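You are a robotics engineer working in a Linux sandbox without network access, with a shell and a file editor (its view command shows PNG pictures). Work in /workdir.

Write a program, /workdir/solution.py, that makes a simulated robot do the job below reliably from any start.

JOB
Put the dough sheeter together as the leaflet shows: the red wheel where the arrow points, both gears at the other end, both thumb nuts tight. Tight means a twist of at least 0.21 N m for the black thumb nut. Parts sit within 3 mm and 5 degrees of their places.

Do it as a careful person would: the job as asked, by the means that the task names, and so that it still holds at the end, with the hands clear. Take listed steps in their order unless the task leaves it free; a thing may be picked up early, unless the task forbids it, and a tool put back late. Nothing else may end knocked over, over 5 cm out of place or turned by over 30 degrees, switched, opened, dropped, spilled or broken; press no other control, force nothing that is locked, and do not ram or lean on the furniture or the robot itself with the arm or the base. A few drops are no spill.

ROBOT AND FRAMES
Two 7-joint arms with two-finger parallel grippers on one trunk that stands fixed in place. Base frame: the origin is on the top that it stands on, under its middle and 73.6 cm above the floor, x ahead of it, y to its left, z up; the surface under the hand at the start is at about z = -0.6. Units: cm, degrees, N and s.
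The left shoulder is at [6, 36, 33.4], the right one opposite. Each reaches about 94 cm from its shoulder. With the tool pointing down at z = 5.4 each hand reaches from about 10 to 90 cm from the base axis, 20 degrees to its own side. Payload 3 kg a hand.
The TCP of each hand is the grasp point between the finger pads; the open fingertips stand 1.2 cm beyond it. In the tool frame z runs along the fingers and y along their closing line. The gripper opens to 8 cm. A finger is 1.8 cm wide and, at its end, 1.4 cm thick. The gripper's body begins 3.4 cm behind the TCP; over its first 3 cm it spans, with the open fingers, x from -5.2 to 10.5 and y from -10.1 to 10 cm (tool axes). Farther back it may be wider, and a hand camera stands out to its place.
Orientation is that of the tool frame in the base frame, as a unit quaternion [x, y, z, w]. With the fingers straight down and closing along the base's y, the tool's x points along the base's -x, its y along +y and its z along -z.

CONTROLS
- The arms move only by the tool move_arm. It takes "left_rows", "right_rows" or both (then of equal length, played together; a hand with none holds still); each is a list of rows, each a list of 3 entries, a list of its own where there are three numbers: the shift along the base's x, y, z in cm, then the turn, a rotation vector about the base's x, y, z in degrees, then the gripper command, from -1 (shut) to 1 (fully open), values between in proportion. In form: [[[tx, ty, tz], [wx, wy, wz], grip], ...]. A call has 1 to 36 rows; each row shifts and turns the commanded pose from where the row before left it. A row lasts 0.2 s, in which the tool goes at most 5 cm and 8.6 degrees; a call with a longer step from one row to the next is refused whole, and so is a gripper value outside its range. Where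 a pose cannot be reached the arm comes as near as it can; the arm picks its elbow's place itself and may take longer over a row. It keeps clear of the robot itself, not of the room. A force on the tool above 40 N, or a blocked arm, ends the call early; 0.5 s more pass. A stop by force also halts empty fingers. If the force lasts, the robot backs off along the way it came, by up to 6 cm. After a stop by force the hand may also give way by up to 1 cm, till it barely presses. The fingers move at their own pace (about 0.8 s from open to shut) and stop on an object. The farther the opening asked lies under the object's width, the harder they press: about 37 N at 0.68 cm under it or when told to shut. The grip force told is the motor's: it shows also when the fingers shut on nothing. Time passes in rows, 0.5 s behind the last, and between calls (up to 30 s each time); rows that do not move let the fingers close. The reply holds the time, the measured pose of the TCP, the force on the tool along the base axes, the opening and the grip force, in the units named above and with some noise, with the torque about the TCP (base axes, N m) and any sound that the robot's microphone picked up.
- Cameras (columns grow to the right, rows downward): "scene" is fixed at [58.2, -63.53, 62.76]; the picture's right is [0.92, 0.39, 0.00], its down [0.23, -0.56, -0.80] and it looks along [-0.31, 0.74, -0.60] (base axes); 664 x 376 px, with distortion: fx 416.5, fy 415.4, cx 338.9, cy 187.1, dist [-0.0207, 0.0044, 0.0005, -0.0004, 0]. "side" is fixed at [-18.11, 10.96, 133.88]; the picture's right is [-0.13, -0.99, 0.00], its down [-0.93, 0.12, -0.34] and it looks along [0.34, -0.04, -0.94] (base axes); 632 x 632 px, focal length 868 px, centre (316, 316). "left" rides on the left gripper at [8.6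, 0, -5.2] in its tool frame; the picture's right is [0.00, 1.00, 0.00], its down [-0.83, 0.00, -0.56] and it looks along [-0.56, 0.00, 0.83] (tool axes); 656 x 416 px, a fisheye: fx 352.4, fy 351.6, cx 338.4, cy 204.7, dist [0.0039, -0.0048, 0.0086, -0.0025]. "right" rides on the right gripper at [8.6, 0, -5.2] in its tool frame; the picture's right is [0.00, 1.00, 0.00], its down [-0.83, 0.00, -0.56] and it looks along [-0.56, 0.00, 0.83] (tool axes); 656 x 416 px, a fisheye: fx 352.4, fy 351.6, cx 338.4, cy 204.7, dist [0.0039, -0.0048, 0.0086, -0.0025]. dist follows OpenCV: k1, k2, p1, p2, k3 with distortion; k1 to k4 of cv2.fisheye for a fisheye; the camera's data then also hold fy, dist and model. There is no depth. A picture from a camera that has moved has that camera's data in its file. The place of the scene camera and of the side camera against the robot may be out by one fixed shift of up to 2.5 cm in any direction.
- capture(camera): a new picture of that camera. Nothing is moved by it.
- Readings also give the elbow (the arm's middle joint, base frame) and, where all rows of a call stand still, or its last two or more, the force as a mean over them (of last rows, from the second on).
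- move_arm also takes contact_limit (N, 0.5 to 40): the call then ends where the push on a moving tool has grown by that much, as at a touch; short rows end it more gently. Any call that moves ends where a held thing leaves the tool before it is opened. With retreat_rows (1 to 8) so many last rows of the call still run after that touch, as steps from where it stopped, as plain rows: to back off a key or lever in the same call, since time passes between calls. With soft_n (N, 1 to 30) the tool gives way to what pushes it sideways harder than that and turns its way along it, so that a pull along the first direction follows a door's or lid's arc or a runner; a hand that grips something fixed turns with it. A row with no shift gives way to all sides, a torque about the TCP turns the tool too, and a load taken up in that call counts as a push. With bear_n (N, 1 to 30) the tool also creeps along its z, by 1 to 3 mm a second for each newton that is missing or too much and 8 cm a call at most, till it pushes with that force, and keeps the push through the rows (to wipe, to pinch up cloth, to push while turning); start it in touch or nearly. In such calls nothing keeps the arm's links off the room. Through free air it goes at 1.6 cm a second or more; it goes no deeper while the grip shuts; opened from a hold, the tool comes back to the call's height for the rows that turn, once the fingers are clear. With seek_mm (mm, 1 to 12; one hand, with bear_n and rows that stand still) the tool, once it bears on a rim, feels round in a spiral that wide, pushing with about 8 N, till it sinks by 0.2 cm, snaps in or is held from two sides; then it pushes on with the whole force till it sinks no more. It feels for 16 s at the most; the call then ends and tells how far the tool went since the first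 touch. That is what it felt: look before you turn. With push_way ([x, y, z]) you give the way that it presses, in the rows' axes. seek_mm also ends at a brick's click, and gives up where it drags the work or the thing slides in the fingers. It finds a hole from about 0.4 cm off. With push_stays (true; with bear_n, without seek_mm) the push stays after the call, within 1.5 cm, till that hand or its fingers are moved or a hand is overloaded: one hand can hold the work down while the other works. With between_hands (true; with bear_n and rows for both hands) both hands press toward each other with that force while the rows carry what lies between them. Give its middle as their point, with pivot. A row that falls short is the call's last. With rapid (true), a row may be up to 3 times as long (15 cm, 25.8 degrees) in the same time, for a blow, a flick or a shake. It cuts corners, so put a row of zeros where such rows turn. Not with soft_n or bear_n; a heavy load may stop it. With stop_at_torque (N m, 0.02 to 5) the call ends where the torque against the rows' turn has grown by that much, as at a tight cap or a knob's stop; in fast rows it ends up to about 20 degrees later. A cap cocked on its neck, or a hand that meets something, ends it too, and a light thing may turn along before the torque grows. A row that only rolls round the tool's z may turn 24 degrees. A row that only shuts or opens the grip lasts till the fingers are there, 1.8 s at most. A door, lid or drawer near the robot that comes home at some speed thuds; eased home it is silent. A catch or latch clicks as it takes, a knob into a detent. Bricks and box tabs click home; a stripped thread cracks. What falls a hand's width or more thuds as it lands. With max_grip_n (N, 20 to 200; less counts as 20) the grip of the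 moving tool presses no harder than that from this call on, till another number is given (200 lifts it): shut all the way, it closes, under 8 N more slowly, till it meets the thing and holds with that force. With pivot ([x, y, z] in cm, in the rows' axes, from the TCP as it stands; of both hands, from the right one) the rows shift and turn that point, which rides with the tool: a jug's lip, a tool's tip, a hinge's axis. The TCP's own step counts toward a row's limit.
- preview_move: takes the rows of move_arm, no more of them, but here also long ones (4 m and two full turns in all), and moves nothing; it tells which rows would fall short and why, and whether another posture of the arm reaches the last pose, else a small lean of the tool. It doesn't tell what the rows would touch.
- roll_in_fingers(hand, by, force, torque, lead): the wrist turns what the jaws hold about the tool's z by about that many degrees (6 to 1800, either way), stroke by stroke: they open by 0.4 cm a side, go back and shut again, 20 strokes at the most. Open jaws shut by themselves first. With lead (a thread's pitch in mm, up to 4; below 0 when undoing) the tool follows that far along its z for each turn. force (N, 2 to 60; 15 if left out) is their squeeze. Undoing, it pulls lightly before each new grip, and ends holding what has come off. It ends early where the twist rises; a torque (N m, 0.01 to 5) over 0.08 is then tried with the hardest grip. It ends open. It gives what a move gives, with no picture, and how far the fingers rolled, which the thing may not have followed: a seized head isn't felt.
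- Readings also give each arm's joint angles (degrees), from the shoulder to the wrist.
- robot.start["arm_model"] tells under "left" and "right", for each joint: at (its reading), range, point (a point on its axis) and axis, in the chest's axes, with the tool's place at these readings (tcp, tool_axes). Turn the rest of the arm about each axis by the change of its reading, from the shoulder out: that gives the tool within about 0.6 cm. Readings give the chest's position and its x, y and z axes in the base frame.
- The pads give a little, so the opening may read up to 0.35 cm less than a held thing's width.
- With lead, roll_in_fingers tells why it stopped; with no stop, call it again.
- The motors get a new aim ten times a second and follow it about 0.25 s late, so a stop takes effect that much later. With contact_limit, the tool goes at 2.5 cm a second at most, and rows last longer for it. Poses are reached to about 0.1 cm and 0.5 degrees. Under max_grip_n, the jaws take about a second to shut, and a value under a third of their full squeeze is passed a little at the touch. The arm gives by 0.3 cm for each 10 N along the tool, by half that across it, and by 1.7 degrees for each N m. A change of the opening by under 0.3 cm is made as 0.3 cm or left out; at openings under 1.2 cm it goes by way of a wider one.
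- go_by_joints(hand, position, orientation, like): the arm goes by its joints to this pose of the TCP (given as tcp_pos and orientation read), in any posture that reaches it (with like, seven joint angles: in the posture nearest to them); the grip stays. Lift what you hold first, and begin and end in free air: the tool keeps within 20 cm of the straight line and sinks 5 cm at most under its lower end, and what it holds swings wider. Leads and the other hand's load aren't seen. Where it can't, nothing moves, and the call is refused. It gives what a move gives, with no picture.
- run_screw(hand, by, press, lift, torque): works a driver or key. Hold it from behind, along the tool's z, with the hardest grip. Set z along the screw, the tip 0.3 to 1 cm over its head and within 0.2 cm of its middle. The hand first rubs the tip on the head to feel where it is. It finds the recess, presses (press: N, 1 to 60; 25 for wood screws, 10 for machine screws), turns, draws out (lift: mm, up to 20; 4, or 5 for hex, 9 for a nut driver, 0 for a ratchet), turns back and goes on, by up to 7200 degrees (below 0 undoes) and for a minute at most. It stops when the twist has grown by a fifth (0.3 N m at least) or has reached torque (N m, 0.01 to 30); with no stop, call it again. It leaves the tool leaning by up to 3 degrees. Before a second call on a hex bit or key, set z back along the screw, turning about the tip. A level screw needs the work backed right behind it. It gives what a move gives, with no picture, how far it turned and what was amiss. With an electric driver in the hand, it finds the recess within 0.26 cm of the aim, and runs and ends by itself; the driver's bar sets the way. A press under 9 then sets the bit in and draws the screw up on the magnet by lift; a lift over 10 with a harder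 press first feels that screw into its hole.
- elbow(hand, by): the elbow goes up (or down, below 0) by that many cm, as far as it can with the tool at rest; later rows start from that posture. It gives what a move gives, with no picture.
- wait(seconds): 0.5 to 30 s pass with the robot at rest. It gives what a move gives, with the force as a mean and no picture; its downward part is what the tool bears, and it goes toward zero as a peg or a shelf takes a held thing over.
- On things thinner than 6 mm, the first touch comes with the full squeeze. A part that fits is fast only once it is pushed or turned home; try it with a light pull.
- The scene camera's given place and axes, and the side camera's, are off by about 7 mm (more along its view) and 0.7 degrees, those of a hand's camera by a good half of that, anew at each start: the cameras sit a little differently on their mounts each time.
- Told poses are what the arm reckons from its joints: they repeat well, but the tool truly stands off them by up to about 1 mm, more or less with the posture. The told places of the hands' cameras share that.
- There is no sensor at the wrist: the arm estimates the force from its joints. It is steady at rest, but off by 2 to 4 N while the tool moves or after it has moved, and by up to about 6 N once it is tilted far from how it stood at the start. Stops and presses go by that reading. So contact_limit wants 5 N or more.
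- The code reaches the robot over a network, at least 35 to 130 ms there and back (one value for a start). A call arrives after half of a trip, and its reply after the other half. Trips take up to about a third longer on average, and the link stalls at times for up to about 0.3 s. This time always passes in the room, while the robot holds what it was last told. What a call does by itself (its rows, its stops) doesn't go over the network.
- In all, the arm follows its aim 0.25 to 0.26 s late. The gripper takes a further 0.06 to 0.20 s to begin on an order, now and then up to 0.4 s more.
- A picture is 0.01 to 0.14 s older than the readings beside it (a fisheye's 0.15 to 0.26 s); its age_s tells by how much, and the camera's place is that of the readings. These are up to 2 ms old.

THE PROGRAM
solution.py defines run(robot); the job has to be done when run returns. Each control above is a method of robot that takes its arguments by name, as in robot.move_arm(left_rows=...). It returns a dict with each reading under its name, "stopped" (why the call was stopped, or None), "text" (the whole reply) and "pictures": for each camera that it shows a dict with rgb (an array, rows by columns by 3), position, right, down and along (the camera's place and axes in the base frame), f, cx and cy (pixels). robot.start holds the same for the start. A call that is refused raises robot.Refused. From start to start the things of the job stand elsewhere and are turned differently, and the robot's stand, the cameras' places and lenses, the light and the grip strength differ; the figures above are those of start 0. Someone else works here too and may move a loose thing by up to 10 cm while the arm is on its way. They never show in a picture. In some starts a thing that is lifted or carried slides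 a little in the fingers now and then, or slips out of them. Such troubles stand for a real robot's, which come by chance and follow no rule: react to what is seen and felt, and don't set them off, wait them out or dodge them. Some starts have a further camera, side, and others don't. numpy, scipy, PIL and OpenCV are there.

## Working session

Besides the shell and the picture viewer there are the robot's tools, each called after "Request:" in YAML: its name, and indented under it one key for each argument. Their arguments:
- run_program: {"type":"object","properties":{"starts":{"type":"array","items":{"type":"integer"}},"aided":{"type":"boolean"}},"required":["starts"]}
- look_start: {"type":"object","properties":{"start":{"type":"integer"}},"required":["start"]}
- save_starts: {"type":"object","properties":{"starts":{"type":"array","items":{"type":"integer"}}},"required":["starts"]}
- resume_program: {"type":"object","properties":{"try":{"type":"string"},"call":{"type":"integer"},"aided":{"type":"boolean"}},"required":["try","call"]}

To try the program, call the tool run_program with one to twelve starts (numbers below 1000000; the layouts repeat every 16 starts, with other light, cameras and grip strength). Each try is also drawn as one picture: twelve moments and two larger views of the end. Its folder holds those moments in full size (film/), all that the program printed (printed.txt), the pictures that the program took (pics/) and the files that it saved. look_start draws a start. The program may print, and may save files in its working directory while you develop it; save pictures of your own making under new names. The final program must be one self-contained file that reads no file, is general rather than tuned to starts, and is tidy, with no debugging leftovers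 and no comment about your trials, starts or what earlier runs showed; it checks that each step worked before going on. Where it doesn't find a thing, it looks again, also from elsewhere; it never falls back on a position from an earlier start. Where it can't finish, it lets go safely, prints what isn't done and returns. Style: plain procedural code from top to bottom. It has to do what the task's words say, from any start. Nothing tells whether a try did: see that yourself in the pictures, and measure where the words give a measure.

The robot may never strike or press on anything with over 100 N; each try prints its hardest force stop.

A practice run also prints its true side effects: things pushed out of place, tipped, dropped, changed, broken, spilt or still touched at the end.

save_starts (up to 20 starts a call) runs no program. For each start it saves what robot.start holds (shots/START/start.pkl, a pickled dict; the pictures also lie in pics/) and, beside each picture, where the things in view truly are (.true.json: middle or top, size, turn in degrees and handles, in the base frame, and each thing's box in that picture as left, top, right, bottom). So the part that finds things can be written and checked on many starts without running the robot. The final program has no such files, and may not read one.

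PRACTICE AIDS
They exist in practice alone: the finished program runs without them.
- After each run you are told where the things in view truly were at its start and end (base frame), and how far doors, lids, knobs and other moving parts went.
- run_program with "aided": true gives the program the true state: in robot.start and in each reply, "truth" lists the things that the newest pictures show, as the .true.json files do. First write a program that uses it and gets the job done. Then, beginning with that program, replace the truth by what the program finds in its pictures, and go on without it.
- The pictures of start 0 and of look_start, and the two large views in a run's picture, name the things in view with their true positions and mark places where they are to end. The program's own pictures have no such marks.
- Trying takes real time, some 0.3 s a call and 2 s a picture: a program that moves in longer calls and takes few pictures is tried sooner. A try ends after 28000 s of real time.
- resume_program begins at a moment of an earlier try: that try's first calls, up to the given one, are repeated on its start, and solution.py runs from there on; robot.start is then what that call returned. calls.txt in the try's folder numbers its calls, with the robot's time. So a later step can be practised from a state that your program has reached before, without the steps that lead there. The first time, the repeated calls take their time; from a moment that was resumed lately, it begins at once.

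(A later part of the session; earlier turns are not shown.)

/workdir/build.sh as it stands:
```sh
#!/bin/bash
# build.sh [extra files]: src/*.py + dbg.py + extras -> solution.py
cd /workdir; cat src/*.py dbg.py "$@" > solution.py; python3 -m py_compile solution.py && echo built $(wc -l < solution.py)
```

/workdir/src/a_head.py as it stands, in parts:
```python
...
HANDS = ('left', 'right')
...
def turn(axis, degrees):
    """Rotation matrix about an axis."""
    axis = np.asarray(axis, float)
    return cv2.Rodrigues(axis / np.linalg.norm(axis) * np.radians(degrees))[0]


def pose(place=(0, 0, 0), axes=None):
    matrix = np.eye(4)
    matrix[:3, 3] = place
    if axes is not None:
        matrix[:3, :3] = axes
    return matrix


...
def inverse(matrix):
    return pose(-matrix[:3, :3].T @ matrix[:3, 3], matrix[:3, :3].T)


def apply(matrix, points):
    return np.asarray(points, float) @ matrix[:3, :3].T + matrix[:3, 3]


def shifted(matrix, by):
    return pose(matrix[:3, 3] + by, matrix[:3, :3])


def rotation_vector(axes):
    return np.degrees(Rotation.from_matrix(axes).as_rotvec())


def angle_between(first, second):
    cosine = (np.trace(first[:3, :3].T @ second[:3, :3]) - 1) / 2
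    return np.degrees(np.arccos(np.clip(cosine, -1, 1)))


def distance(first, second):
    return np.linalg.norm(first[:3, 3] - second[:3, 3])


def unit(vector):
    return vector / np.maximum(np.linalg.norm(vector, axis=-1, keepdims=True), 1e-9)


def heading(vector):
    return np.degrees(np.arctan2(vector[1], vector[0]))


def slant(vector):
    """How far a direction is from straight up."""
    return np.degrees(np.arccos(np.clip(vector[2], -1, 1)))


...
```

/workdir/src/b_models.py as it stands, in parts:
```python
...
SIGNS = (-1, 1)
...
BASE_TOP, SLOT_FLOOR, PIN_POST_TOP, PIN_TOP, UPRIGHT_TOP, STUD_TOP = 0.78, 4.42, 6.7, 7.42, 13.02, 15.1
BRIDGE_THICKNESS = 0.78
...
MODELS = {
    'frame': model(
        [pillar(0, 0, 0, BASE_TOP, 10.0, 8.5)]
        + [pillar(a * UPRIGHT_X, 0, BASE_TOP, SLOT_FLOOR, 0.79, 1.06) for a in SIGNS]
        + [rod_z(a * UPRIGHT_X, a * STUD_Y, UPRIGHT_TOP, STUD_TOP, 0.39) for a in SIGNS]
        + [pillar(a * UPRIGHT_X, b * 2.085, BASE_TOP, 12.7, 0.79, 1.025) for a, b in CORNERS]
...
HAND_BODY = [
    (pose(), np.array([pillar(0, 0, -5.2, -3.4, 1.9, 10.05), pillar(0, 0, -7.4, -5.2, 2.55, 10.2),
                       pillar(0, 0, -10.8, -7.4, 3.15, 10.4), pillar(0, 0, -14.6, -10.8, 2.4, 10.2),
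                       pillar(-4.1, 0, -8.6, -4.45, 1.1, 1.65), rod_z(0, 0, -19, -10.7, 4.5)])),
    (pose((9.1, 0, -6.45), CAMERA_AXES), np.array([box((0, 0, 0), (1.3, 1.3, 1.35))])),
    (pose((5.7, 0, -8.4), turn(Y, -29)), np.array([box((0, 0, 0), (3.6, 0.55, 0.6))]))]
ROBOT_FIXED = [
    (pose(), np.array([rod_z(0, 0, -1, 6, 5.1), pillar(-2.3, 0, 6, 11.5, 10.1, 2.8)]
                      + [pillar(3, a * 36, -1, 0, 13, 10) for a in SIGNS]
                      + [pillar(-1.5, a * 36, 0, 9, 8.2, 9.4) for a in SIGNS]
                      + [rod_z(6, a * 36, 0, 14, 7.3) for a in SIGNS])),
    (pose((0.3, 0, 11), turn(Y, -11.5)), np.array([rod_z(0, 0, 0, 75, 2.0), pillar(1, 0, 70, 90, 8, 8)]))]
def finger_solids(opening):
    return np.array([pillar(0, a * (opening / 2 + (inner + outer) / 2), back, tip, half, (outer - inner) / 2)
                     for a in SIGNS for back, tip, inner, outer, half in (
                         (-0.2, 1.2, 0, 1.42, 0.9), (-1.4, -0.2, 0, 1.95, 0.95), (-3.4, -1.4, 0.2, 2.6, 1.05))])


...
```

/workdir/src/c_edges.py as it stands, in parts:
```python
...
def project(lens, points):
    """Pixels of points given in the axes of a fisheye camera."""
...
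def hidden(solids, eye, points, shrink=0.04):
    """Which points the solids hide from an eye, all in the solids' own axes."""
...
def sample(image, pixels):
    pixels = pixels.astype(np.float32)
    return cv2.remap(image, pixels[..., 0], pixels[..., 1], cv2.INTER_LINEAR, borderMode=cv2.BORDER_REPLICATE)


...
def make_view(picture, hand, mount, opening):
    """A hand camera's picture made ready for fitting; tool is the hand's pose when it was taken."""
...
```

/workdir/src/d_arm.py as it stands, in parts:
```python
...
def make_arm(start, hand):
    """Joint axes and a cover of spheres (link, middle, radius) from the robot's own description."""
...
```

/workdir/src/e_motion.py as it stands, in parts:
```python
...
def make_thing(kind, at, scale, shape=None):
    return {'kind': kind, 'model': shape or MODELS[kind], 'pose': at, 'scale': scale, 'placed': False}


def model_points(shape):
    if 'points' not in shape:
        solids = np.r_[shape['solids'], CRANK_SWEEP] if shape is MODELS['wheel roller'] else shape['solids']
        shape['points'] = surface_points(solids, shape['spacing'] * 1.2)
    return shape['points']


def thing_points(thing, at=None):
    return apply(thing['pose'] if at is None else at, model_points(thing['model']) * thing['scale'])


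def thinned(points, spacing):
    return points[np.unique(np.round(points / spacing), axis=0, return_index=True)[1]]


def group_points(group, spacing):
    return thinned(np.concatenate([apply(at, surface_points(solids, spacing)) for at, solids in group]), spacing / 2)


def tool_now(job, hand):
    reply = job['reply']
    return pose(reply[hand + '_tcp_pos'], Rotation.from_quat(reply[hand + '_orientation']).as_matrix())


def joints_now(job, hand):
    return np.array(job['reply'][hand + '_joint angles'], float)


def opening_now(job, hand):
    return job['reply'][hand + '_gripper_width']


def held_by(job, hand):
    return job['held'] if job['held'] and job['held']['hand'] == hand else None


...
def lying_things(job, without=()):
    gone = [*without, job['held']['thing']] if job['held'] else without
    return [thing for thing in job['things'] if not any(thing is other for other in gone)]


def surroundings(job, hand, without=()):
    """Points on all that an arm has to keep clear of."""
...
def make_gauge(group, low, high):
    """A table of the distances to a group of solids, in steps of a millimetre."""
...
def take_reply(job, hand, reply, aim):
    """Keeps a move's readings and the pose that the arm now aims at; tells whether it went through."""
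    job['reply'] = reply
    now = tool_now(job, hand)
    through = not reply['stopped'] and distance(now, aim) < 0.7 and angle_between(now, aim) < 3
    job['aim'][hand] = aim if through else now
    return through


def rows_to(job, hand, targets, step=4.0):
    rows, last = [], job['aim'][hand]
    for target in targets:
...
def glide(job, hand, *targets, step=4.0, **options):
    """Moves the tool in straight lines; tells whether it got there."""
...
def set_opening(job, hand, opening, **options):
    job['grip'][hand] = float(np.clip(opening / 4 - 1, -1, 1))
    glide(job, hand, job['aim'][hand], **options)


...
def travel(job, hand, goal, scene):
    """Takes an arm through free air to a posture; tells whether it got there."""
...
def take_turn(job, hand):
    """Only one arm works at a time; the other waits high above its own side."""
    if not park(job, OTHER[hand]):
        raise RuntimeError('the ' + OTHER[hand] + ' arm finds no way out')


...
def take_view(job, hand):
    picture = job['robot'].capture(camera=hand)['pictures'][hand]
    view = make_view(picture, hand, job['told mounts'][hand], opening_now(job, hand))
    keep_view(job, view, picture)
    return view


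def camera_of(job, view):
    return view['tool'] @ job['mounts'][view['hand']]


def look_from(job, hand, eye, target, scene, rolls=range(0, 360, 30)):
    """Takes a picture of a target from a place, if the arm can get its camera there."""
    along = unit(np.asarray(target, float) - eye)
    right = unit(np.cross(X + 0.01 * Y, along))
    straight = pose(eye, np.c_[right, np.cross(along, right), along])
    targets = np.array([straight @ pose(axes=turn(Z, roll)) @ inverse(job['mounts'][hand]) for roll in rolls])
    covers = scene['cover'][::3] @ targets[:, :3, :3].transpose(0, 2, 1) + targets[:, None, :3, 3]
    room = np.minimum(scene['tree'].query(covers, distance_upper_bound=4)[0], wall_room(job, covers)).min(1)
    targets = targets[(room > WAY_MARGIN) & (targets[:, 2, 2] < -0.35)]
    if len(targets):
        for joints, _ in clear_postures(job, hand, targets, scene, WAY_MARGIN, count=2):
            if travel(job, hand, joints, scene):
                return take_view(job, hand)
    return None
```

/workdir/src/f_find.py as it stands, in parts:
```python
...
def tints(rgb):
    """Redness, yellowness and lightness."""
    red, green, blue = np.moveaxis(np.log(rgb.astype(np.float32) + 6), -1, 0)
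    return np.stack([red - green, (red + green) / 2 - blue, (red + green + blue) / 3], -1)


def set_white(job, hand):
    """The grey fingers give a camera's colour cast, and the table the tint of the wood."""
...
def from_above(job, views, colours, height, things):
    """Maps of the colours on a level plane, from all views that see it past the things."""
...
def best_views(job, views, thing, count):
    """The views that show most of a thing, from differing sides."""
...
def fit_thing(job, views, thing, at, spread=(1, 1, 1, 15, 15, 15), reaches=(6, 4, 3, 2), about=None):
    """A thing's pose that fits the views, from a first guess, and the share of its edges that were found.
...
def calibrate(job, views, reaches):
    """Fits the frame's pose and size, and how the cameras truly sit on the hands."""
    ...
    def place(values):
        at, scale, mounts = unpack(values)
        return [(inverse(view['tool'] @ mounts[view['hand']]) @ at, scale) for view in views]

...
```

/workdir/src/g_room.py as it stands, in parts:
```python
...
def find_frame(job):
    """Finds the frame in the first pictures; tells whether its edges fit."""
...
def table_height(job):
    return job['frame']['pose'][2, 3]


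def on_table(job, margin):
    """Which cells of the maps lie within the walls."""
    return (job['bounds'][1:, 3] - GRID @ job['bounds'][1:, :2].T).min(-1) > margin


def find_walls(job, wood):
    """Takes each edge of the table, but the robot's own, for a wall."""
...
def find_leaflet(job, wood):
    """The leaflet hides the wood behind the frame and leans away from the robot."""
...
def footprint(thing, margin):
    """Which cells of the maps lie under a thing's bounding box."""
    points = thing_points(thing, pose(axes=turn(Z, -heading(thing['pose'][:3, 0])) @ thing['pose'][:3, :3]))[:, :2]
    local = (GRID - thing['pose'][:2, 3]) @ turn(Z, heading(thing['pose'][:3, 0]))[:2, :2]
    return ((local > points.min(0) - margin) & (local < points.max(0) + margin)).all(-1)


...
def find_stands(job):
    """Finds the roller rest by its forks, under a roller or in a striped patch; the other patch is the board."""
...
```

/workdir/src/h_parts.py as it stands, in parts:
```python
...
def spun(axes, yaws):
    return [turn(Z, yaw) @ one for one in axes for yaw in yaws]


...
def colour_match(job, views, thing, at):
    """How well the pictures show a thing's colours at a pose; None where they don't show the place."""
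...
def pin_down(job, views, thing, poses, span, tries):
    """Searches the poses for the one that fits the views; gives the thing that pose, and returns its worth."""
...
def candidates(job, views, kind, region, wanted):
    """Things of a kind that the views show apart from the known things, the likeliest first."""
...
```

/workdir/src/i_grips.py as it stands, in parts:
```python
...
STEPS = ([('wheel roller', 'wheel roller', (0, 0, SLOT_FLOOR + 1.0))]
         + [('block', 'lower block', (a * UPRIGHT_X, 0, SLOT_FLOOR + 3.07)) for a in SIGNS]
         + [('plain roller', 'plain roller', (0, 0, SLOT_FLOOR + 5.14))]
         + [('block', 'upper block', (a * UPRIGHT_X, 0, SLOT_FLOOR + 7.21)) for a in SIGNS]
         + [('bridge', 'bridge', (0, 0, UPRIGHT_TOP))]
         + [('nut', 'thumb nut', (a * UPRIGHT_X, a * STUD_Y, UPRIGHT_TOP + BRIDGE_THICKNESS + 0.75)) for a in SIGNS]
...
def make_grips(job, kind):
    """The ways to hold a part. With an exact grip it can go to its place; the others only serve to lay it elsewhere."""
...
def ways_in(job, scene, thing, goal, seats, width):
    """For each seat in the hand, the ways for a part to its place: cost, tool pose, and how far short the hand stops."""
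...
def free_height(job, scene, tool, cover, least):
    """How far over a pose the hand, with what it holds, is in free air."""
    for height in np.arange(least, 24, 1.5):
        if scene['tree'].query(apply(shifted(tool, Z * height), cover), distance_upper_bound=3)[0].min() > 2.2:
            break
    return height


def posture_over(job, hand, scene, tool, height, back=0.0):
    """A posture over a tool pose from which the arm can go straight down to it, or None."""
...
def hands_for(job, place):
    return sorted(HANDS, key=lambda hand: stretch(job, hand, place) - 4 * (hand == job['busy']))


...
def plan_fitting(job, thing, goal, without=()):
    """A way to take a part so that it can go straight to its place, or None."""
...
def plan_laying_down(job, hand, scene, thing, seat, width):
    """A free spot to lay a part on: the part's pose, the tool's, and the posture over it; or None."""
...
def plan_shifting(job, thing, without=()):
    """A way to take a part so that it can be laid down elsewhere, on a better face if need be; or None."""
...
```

```bash
cd /workdir && python3 - <<'EOF'
import re
s=open('src/e_motion.py').read()
s=s.replace('''    job['aim'][hand] = aim if through else now
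    return through
''','''    job['aim'][hand] = aim if through else now
    held = held_by(job, hand)
    if held:
        held['thing']['pose'] = now @ held['seat']
    return through
''')
s=s.replace('''def look_from(job, hand, eye, target, scene, rolls=range(0, 360, 30)):''','''def look_from(job, hand, eye, target, scene, steepest=70):''')
s=s.replace('''    right = unit(np.cross(X + 0.01 * Y, along))
    straight = pose(eye, np.c_[right, np.cross(along, right), along])
    targets = np.array([straight @ pose(axes=turn(Z, roll)) @ inverse(job['mounts'][hand]) for roll in rolls])
''','''    right = unit(np.cross(along, Z + 0.001 * X))
    straight = pose(eye, np.c_[right, np.cross(along, right), along])
    targets = np.array([straight @ pose(axes=turn(Z, roll)) @ inverse(job['mounts'][hand]) for roll in range(0, 360, 30)])
''')
s=s.replace("(targets[:, 2, 2] < -0.35)]","(targets[:, 2, 2] < -np.cos(np.radians(steepest)))]")
open('src/e_motion.py','w').write(s)
EOF
cat > src/h_sight.py <<'EOF'


# ---------------------------------------------------------------- close looks

SIDES = np.array([turn(Z, bearing) @ turn(Y, lean)[:, 2] for lean in (12, 34, 50) for bearing in range(0, 360, 30)])


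def size_of(thing):
    return np.linalg.norm(model_points(thing['model']), axis=1).max() * thing['scale']


def look_at(job, hand, thing, earlier, span):
    """A picture of a thing from a side that shows it well and differs from the earlier views, or None."""
    scene, points = surroundings(job, hand), thinned(thing_points(thing), size_of(thing) / 2)
    middle = (points.min(0) + points.max(0)) / 2
    eyes, here = middle + span * SIDES, tool_now(job, hand) @ job['mounts'][hand]
    cost = 0.4 * np.linalg.norm(eyes - here[:3, 3], axis=1) + 60 * np.abs(SIDES[:, 2] - 0.83)
    for view in earlier:
        cost += 90 * np.maximum(0, 1.05 - np.linalg.norm(SIDES - unit(camera_of(job, view)[:3, 3] - middle), axis=1))
    others = [other for other in lying_things(job, [thing]) if distance(other['pose'], pose(middle)) < span + size_of(other)]
    for index, eye in enumerate(eyes):
        backs = [(other, inverse(other['pose'])) for other in others]
        cost[index] += 120 * np.mean(np.any([np.zeros(len(points))] + [
            hidden(other['model']['solids'], apply(back, eye) / other['scale'], apply(back, points + 0.4 * Z) / other['scale'])
            for other, back in backs], 0))
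    for steepest, count in ((25, 4), (50, 14), (70, len(eyes))):
        for eye in eyes[np.argsort(cost)[:count]]:
            view = look_from(job, hand, eye, middle, scene, steepest)
            if view:
                return view
    return None


def look_round(job, hand, thing, count, span):
    take_turn(job, hand)
    views = []
    for _ in range(count):
        views += filter(None, [look_at(job, hand, thing, views, span)])
    return views


def level_out(thing):
    """Turns a roller's z upwards, and takes a part that lies all but flat to lie flat."""
    axes = thing['pose'][:3, :3]
    upright = max([a * axis for axis in axes.T for a in SIGNS], key=lambda way: way[2])
    if 'roller' in thing['kind']:
        across = unit(np.cross(Z, axes[:, 0]))
        axes = np.c_[axes[:, 0], across, np.cross(axes[:, 0], across)]
    elif np.radians(slant(upright)) * size_of(thing) < 0.12:
        axes = turn(np.cross(upright, Z) + 1e-9, slant(upright)) @ axes
    thing['pose'] = pose(thing['pose'][:3, 3], axes)


def forget(job, thing):
    job['things'] = [other for other in job['things'] if other is not thing]


def loose_parts(job, kind=None):
    return [thing for thing in lying_things(job) if thing['kind'] in KINDS and not thing['placed']
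            and kind in (None, thing['kind'])]


def search_region(job):
    return on_table(job, 1) & (GRID[..., 0] > -3) & ~footprint(job['leaflet'], 1)


def add_parts(job, views, kind, region):
    """Takes up the missing parts of a kind that the views show in a region."""
    missing = KINDS[kind]['count'] - sum(thing['kind'] == kind for thing in job['things'])
    found = candidates(job, views, kind, region, missing)[:missing] if missing else []
    for thing in found:
        level_out(thing)
        debug('found', kind, thing['pose'][:3, 3], round(thing['worth'], 2))
    job['things'] += found
    return found


def search_near(job, kind, place):
    """Looks for a missing part around a place."""
    region = search_region(job) & (np.linalg.norm(GRID - place[:2], axis=-1) < 22)
    spot = make_thing('spot', pose((*place[:2], table_height(job) + 2)), 1.0, MODELS['block'])
    return add_parts(job, look_round(job, hands_for(job, place)[0], spot, 4, 38), kind, region)


def inspect(job, hand, thing):
    """Pins a part down from nearby; tells whether it is where it was thought to be."""
    views = look_round(job, hand, thing, 2, 21 + size_of(thing) / 2)
    if not views:
        return False
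    facts, start = KINDS[thing['kind']], thing['pose']
    poses = [pose(start[:3, 3], axes @ start[:3, :3]) for axes in spun([np.eye(3)], range(-6, 7, 3))]
    worth, near = pin_down(job, views, thing, poses, (1, 1, 1), 2), thing['pose']
    if worth < facts['sure'] + 0.1 or size_of(thing) < 3:
        views += filter(None, [look_at(job, hand, thing, views, 21 + size_of(thing) / 2)] if worth < facts['sure'] else [])
        poses = [near] + [pose(start[:3, 3], turn(Z, heading(start[:3, 0])) @ axes) for axes in facts['attitudes']]
        worth = pin_down(job, views, thing, poses, (1, 1, 1), 5)
    level_out(thing)
    debug('inspect', thing['kind'], [view['name'] for view in views], round(worth, 2), thing['pose'][:3, 3], thing['pose'][:3, 3] - start[:3, 3], thing['pose'][2, :3])
    thing['worth'] = worth
    return worth > 0.75 * facts['sure']


def read_arrow(job, views):
    """How clearly the red arrow on the frame's base points along the frame's x; below zero, against it."""
    frame, scores = job['frame'], {a: 0 for a in SIGNS}
    spots = np.stack(np.meshgrid(np.arange(-2.2, 2.21, 0.05), np.arange(-0.9, 0.91, 0.05)), -1)
    x, y = np.moveaxis(np.abs(spots[6:-6, 6:-6]), -1, 0)
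    arrow = np.where(spots[6:-6, 6:-6, 0] < 0.45, y < 0.17, y < 0.45 * (1.6 - x) / 1.15).astype(np.float32)
    for side in SIGNS:
        points = np.dstack([spots + (0, side * 7.45), np.full(spots.shape[:2], BASE_TOP + 0.05)])
        for view in views:
            seen = inverse(camera_of(job, view)) @ frame['pose']
            if not hidden(frame['model']['solids'], inverse(seen)[:3, 3] / frame['scale'], points[18, ::8]).any():
                red = sample(tints(view['rgb'])[..., 0], project(view['lens'], apply(seen, points * frame['scale'])))
                for a in SIGNS:
                    match = cv2.matchTemplate(red, np.ascontiguousarray(arrow[:, ::a]), cv2.TM_CCOEFF_NORMED).max()
                    scores[a] += max(0, match - 0.4) ** 2
    debug('arrow', scores)
    return (scores[1] - scores[-1]) / (scores[1] + scores[-1] + 0.05)
EOF
cat > src/j_work.py <<'EOF'


# ---------------------------------------------------------------- taking and laying down

TOUCH = 7
# How far over its place each part first meets the frame.
ENTRIES = {'bridge': STUD_TOP - UPRIGHT_TOP, 'nut': STUD_TOP - UPRIGHT_TOP - BRIDGE_THICKNESS, 'plate': PIN_TOP - PIN_POST_TOP}


def goal_of(job, place):
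    return job['frame']['pose'] @ pose(np.multiply(place, job['frame']['scale']))


def creep(job, hand, target, limit=TOUCH, **options):
    """Goes to a pose, the last of the way slowly, and stops at a touch; tells whether it got there."""
    way = target[:3, 3] - job['aim'][hand][:3, 3]
    if np.linalg.norm(way) > 2.5 and not glide(job, hand, shifted(target, -1.5 * unit(way)), step=0.5, contact_limit=limit, **options):
        return False
    return glide(job, hand, target, step=0.2, contact_limit=limit, **options)


def rise(job, hand, height):
    return glide(job, hand, shifted(job['aim'][hand], Z * height), step=1.0)


def still_there(job, hand, thing):
    """Corrects a part's pose by a picture from where the hand is; tells whether the part shows there."""
    view = take_view(job, hand)
    at, share = fit_thing(job, [view], thing, thing['pose'], (0.3, 0.3, 0.01, 0.1, 0.1, 2), (9, 6, 4, 2))
    match = colour_match(job, [view], thing, at)
    debug('still there', view['name'], round(share, 2), match, at[:3, 3] - thing['pose'][:3, 3], round(angle_between(at, thing['pose']), 1))
    if match is None:
        return True
    if share < 0.3 or match < 0.3:
        return False
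    if distance(at, thing['pose']) < 0.6:
        thing['pose'] = at
    return True


def find_seat(job, view, spread):
    """Corrects how the held part sits in the hand; gives the share of its edges that the view shows."""
    held = job['held']
    thing, start = held['thing'], view['tool'] @ held['seat']
    about = view['tool'] @ pose(held['seat'][:3, 3])
    at, share = fit_thing(job, [view], thing, start, spread, (14, 9, 6, 4, 3), about)
    change = inverse(about) @ at @ inverse(start) @ about
    debug('seat', view['name'], round(share, 2), change[:3, 3], rotation_vector(change[:3, :3]))
    held['seat'], thing['pose'] = inverse(view['tool']) @ at, at
    return share


def holding(job):
    held = job['held']
    return abs(opening_now(job, held['hand']) - held['opening']) < 0.4


def take(job, thing, plan):
    """Picks a part up; tells whether the hand now holds it in free air."""
    hand, grip = plan['hand'], inverse(thing['pose']) @ plan['tool']
    take_turn(job, hand)
    job['busy'] = hand
    if not travel(job, hand, plan['joints'], surroundings(job, hand)):
        return False
    set_opening(job, hand, plan['opening'])
    stations = [pose((0, 0, -plan['back'])), pose()]
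    there = still_there(job, hand, thing) and creep(job, hand, shifted(thing['pose'] @ grip @ stations[0], 3 * Z))
    there = there and still_there(job, hand, thing) and glide(job, hand, shifted(thing['pose'] @ grip @ stations[0], 3 * Z))
    for station in stations:
        there = there and creep(job, hand, thing['pose'] @ grip @ station)
    debug('take', hand, there, job['reply']['stopped'], tool_now(job, hand)[:3, 3] - (thing['pose'] @ grip)[:3, 3])
    if there:
        seat = inverse(tool_now(job, hand)) @ thing['pose']
        seat[1, 3] = inverse(plan['grip']['tool'])[1, 3] if 'ways' in plan['grip'] else seat[1, 3] - (inverse(grip) @ plan['grip']['tool'])[1, 3] * 0
        set_opening(job, hand, 0)
        debug('closed', opening_now(job, hand), plan['grip']['width'], job['reply'][hand + '_wrist_force'])
        if abs(opening_now(job, hand) - plan['grip']['width']) < 0.5:
            job['held'] = {'hand': hand, 'thing': thing, 'seat': seat, 'opening': opening_now(job, hand)}
            if creep(job, hand, shifted(job['aim'][hand], Z), 30) and rise(job, hand, plan['height'] - 1) and holding(job):
                debug('lifted', opening_now(job, hand), job['reply'][hand + '_wrist_force'], job['reply'][hand + '_moment'])
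                find_seat(job, take_view(job, hand), (0.1, 0.2, 0.1, 2, 2, 2))
                return True
            job['held'] = None
        set_opening(job, hand, plan['opening'])
    job['failed'].append(plan['tool'])
    glide(job, hand, job['aim'][hand] @ stations[0])
    rise(job, hand, max(1, plan['tool'][2, 3] + plan['height'] - job['aim'][hand][2, 3]))
    return False


def let_go(job, height):
    hand = job['held']['hand']
    width, job['held'] = job['held']['opening'], None
    set_opening(job, hand, width + 0.9)
    rise(job, hand, height)


def lay_down(job):
    """Lays the held part on a free spot of the table."""
    held = job['held']
    hand, thing = held['hand'], held['thing']
    scene = surroundings(job, hand)
    plan = plan_laying_down(job, hand, scene, thing, held['seat'], held['opening'])
    if plan is None or not travel(job, hand, plan['joints'], scene):
        raise RuntimeError('there is no place to lay the ' + thing['kind'] + ' down')
    creep(job, hand, shifted(plan['tool'], -0.3 * Z))
    debug('laid', tool_now(job, hand)[:3, 3] - plan['tool'][:3, 3], job['reply']['stopped'])
    let_go(job, plan['height'])
    thing['pose'] = plan['at']


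# ---------------------------------------------------------------- fitting

def sight_in(job, local):
    """From a picture of the held part over the frame, the tool's pose that puts the part at a pose in the frame."""
    view, frame = take_view(job, job['held']['hand']), job['frame']
    find_seat(job, view, (0.05, 0.1, 0.05, 1, 1, 1))
    at, share = fit_thing(job, [view], frame, frame['pose'], (0.2, 0.2, 0.05, 0.05, 0.05, 0.5), (6, 4, 3, 2), frame['pose'] @ pose(local[:3, 3]))
    change = inverse(frame['pose'] @ pose(local[:3, 3])) @ at @ pose(local[:3, 3])
    debug('frame', view['name'], round(share, 2), change[:3, 3], rotation_vector(change[:3, :3]))
    return (at if share > 0.25 else frame['pose']) @ local @ inverse(job['held']['seat'])


def steady(job, hand, target):
    """Brings the tool to a pose, making up for the sag of the arm."""
    glide(job, hand, target, step=0.5, contact_limit=10)
    for _ in range(2):
        now = tool_now(job, hand)
        debug('steady', now[:3, 3] - target[:3, 3], rotation_vector(now[:3, :3] @ target[:3, :3].T))
        if distance(now, target) < 0.03 and angle_between(now, target) < 0.2:
            break
        glide(job, hand, target @ inverse(now) @ job['aim'][hand])


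def put_in(job, place):
    """Takes the held part to its place; tells whether it went in."""
    held, goal = job['held'], goal_of(job, place)
    hand, thing = held['hand'], held['thing']
    scene = surroundings(job, hand)
    for _, tool, short in ways_in(job, scene, thing, goal, [held['seat']], held['opening'])[0][:6]:
        height = free_height(job, scene, tool, scene['cover'], 3)
        joints = posture_over(job, hand, scene, tool, height)
        if joints is not None and travel(job, hand, joints, scene):
            break
    else:
        return False
    local = inverse(job['frame']['pose']) @ tool @ held['seat']
    entry = ENTRIES.get(thing['kind'], UPRIGHT_TOP + 1.07 - place[2]) * thing['scale']
    debug('put in', thing['kind'], 'height', height, 'entry', entry, 'short', short, 'tilt', slant(-tool[:3, 2]))
    steady(job, hand, shifted(sight_in(job, local), Z * (entry + 0.6)))
    tool = sight_in(job, local)
    steady(job, hand, shifted(tool, Z * (entry + 0.6)))
    if thing['kind'] == 'nut':
        return screw_on(job, tool, entry)
    start = job['aim'][hand]
    for aside in [(0, 0), (0, 0.15), (0, -0.15), (0.15, 0), (-0.15, 0)]:
        over = shifted(start, job['frame']['pose'][:3, :2] @ aside)
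        glide(job, hand, over, step=0.5)
        glide(job, hand, shifted(over, -Z * (entry + 0.6 - short + 0.2 * (short == 0))), step=0.2, contact_limit=12)
        left = tool_now(job, hand)[2, 3] - tool[2, 3]
        debug('push', aside, round(left, 2), job['reply']['stopped'], job['reply'][hand + '_wrist_force'], job['reply'][hand + '_moment'], tool_now(job, hand)[:2, 3] - tool[:2, 3])
        if left < short + 0.2:
            take_view(job, hand)
            let_go(job, height - short)
            thing['pose'], thing['placed'] = job['frame']['pose'] @ local, True
            view = take_view(job, hand)
            at, share = fit_thing(job, [view], thing, thing['pose'], (0.1, 0.1, 0.5, 1, 1, 1))
            debug('placed', view['name'], round(share, 2), at[:3, 3] - thing['pose'][:3, 3])
            return True
        glide(job, hand, over, step=0.5)
    raise RuntimeError('not in')


def screw_on(job, tool, entry):
    raise RuntimeError('nut')


def fit_part(job, kind, name, place):
    """One step of the leaflet."""
    for _ in range(12):
        checkpoint(job)
        parts = loose_parts(job, kind)
        thing = min(parts, key=lambda part: distance(part['pose'], goal_of(job, place)))
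        if not inspect(job, hands_for(job, thing['pose'][:3, 3])[0], thing):
            forget(job, thing)
            search_near(job, kind, thing['pose'][:3, 3])
            continue
        plan = plan_fitting(job, thing, goal_of(job, place)) or plan_shifting(job, thing)
        if plan is None:
            break
        debug('plan', name, plan['hand'], 'exact' if 'ways' in plan['grip'] else 'shift', round(plan['cost'], 1), 'tilt', round(slant(-plan['tool'][:3, 2])), plan['grip']['tool'][:3, 3], plan['opening'], plan['height'], plan['back'])
        if take(job, thing, plan):
            checkpoint(job)
            if 'ways' in plan['grip'] and put_in(job, place):
                return
            lay_down(job)
    raise RuntimeError('the ' + name + ' could not be fitted')
EOF
cat > src/k_run.py <<'EOF'


# ---------------------------------------------------------------- the job

SURVEY = [((42, 14, 42), (30, 6, 0)), ((24, 12, 42), (36, 2, 0)), ((22, 22, 42), (13, 16, 0)),
          ((28, 38, 42), (26, 46, 0)), ((44, 38, 42), (48, 46, 0)), ((44, 22, 42), (56, 24, 0))]


def begin(robot):
    """All that the program keeps track of. Till the room is seen, its bounds are drawn close."""
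    job = {'robot': robot, 'reply': robot.start, 'things': [], 'held': None, 'chance': np.random.default_rng(0),
           'arms': {hand: make_arm(robot.start, hand) for hand in HANDS}, 'grip': dict.fromkeys(HANDS, 1.0),
           'hand points': group_points(HAND_BODY, 2.2), 'robot points': group_points(ROBOT_FIXED, 1.0),
           'body gauge': make_gauge(HAND_BODY, (-6.3, 0, -20.1), (12.1, 11.6, -2.2)),
           'finger gauge': make_gauge([(pose(), finger_solids(0)[3:])], (-2.2, -1.2, -4.5), (2.3, 3.8, 2.4)),
           'bounds': np.array([[0, 0, -1, -28], [1, 0, 0, 66], [0, 1, 0, 52], [0, -1, 0, 52.0]]),
           'views': [], 'white': {}, 'wood': {}, 'failed': [], 'busy': None}
    job['aim'] = {hand: tool_now(job, hand) for hand in HANDS}
    job['told mounts'] = {hand: inverse(job['aim'][hand]) @ make_view(robot.start['pictures'][hand], hand, pose(), 8)['tool']
                          for hand in HANDS}
    job['mounts'] = dict(job['told mounts'])
    return job


def survey(job):
    for hand, side in (('right', -1), ('left', 1)):
        take_turn(job, hand)
        scene = surroundings(job, hand)
        for eye, target in SURVEY:
            job['views'] += filter(None, [look_from(job, hand, np.multiply(eye, (1, side, 1)), np.multiply(target, (1, side, 1)), scene)])


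def learn_the_room(job):
    survey(job)
    for hand in HANDS:
        set_white(job, hand)
    if not find_frame(job):
        raise RuntimeError('the frame was not found')
    wood = from_above(job, job['views'], ['wood'], table_height(job), job['things'])['wood']
    find_walls(job, wood)
    find_leaflet(job, wood)
    job['leaflet'] = job['things'][-1]
    near = look_round(job, 'left', job['frame'], 4, 27) + look_round(job, 'right', job['frame'], 4, 27)
    debug('far', job['frame']['pose'][:3, 3], job['frame']['scale'])
    share = calibrate(job, near + best_views(job, job['views'], job['frame'], 4), (8, 5, 4, 3, 2, 2))
    debug('near', share, job['frame']['pose'][:3, 3], job['frame']['scale'], [(inverse(job['told mounts'][h]) @ job['mounts'][h])[:3, 3] for h in HANDS])
    job['views'] += near
    if read_arrow(job, near) < 0:
        job['frame']['pose'] = job['frame']['pose'] @ pose(axes=turn(Z, 180))
    job['grips'] = {kind: make_grips(job, kind) for kind in KINDS}
    for kind in KINDS:
        add_parts(job, job['views'], kind, search_region(job))
    find_stands(job)


def run(robot):
    job = resumed(robot)
    if job is None:
        job = begin(robot)
        learn_the_room(job)
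    try:
        for job['step'] in range(job.get('step', 0), len(STEPS)):
            fit_part(job, *STEPS[job['step']])
    except RuntimeError as trouble:
        print('Not done:', trouble)
EOF
cat > dbg.py <<'EOF'


import pickle as _pickle, time as _time, os as _os
np.set_printoptions(precision=2, suppress=True, linewidth=200)
_T0 = _time.time()
RESUME = None


def debug(*words):
    with open('log.txt', 'a') as out:
        print('[%4.0f %4.0f]' % (_time.time() - _T0, _time.process_time()), *words, file=out)


def keep_view(job, view, picture):
    job['count'] = job.get('count', 0) + 1
    view['name'] = 'v%03d' % job['count']
    small = dict(picture)
    small['rgb'] = cv2.imencode('.png', picture['rgb'])[1]
    _pickle.dump((small, view['hand'], job['told mounts'][view['hand']], view['opening'], job['reply']['clock'],
                  {h: joints_now(job, h) for h in HANDS}), open(view['name'] + '.pkl', 'wb'))
    _pickle.dump(_state(job), open('s' + view['name'][1:] + '.pkl', 'wb'))


def _state(job):
    state = {k: v for k, v in job.items() if k not in ('robot', 'views', 'body gauge', 'finger gauge', 'grips', 'reply', 'hand points', 'robot points')}
    state['reply'] = {k: v for k, v in job['reply'].items() if k != 'pictures'}
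    return state


def checkpoint(job):
    job['mark'] = job.get('mark', 0) + 1
    job['reply'] = job['robot'].wait(seconds=0.5)
    debug('== checkpoint', job['mark'], 'step', job.get('step'), 'clock', job['reply']['clock'], 'held', bool(job['held']))
    _pickle.dump(_state(job), open('c%02d.pkl' % job['mark'], 'wb'))


def resumed(robot):
    if RESUME is None:
        return None
    job = _pickle.loads(RESUME)
    for thing in job['things']:
        if thing['kind'] in MODELS:
            thing['model'] = MODELS[thing['kind']]
    job.update({'robot': robot, 'views': [], 'hand points': group_points(HAND_BODY, 2.2), 'robot points': group_points(ROBOT_FIXED, 1.0),
                'body gauge': make_gauge(HAND_BODY, (-6.3, 0, -20.1), (12.1, 11.6, -2.2)),
                'finger gauge': make_gauge([(pose(), finger_solids(0)[3:])], (-2.2, -1.2, -4.5), (2.3, 3.8, 2.4))})
    job['grips'] = {kind: make_grips(job, kind) for kind in KINDS}
    return job
EOF
mv src/h_sight.py src/i_sight.py; mv src/i_grips.py src/i_a_grips.py; ls src; ./build.sh
```

```text
a_head.py
b_models.py
c_edges.py
d_arm.py
e_motion.py
f_find.py
g_room.py
h_parts.py
i_a_grips.py
i_sight.py
j_work.py
k_run.py
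built 2011
```

Request:
run_program:
  starts: [3]

```text
start 3: the program ran to its end; ended at 660 s after 367 calls; force stops 0; side effects: none; picture: runs/009_start3/film.png
truly, at the start (base frame, cm): wheel roller middle [17.8, -2.8, 2.7], turned 122.0 degrees; plain roller middle [33.5, -28.6, 4.6], turned -106.0 degrees; brass block middle [16.0, 26.2, 0.8], turned -115.0 degrees; brass block middle [6.8, 15.2, 0.8], turned 108.0 degrees; brass block middle [39.9, 28.2, 1.7], turned 139.0 degrees; brass block middle [28.8, 48.0, 0.8], turned 49.0 degrees; green bridge middle [40.6, 16.5, 2.0], turned -180.0 degrees; white feed plate middle [54.1, 29.1, 0.9], turned 108.0 degrees; white feed plate middle [47.8, -27.5, 0.9], turned -37.0 degrees; black thumb nut middle [35.9, 38.2, 1.4], turned 156.0 degrees; black thumb nut middle [29.9, 30.4, 1.4], turned -41.0 degrees; leaflet middle [62.6, 1.2, 12.4], turned -90.0 degrees; sheeter parts board middle [32.3, 27.9, 0.5], turned -92.0 degrees
truly, at the end (base frame, cm): wheel roller middle [34.8, -0.2, 5.2], turned -90.0 degrees; plain roller middle [34.7, 1.9, 9.5], turned -90.0 degrees; brass block middle [16.0, 26.2, 0.8], turned -115.0 degrees; brass block middle [34.7, -6.1, 7.4], turned -90.0 degrees; brass block middle [34.7, 8.6, 7.4], turned -90.0 degrees; brass block middle [28.8, 48.0, 0.8], turned 49.0 degrees; green bridge middle [40.6, 16.5, 2.0], turned -180.0 degrees; white feed plate middle [54.1, 29.1, 0.9], turned 108.0 degrees; white feed plate middle [47.8, -27.5, 0.9], turned -37.0 degrees; black thumb nut middle [35.9, 38.2, 1.4], turned 156.0 degrees; black thumb nut middle [29.9, 30.4, 1.4], turned -41.0 degrees; sheeter parts board middle [32.3, 27.9,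 0.5], turned -92.0 degrees
Not done: the upper block could not be fitted
```

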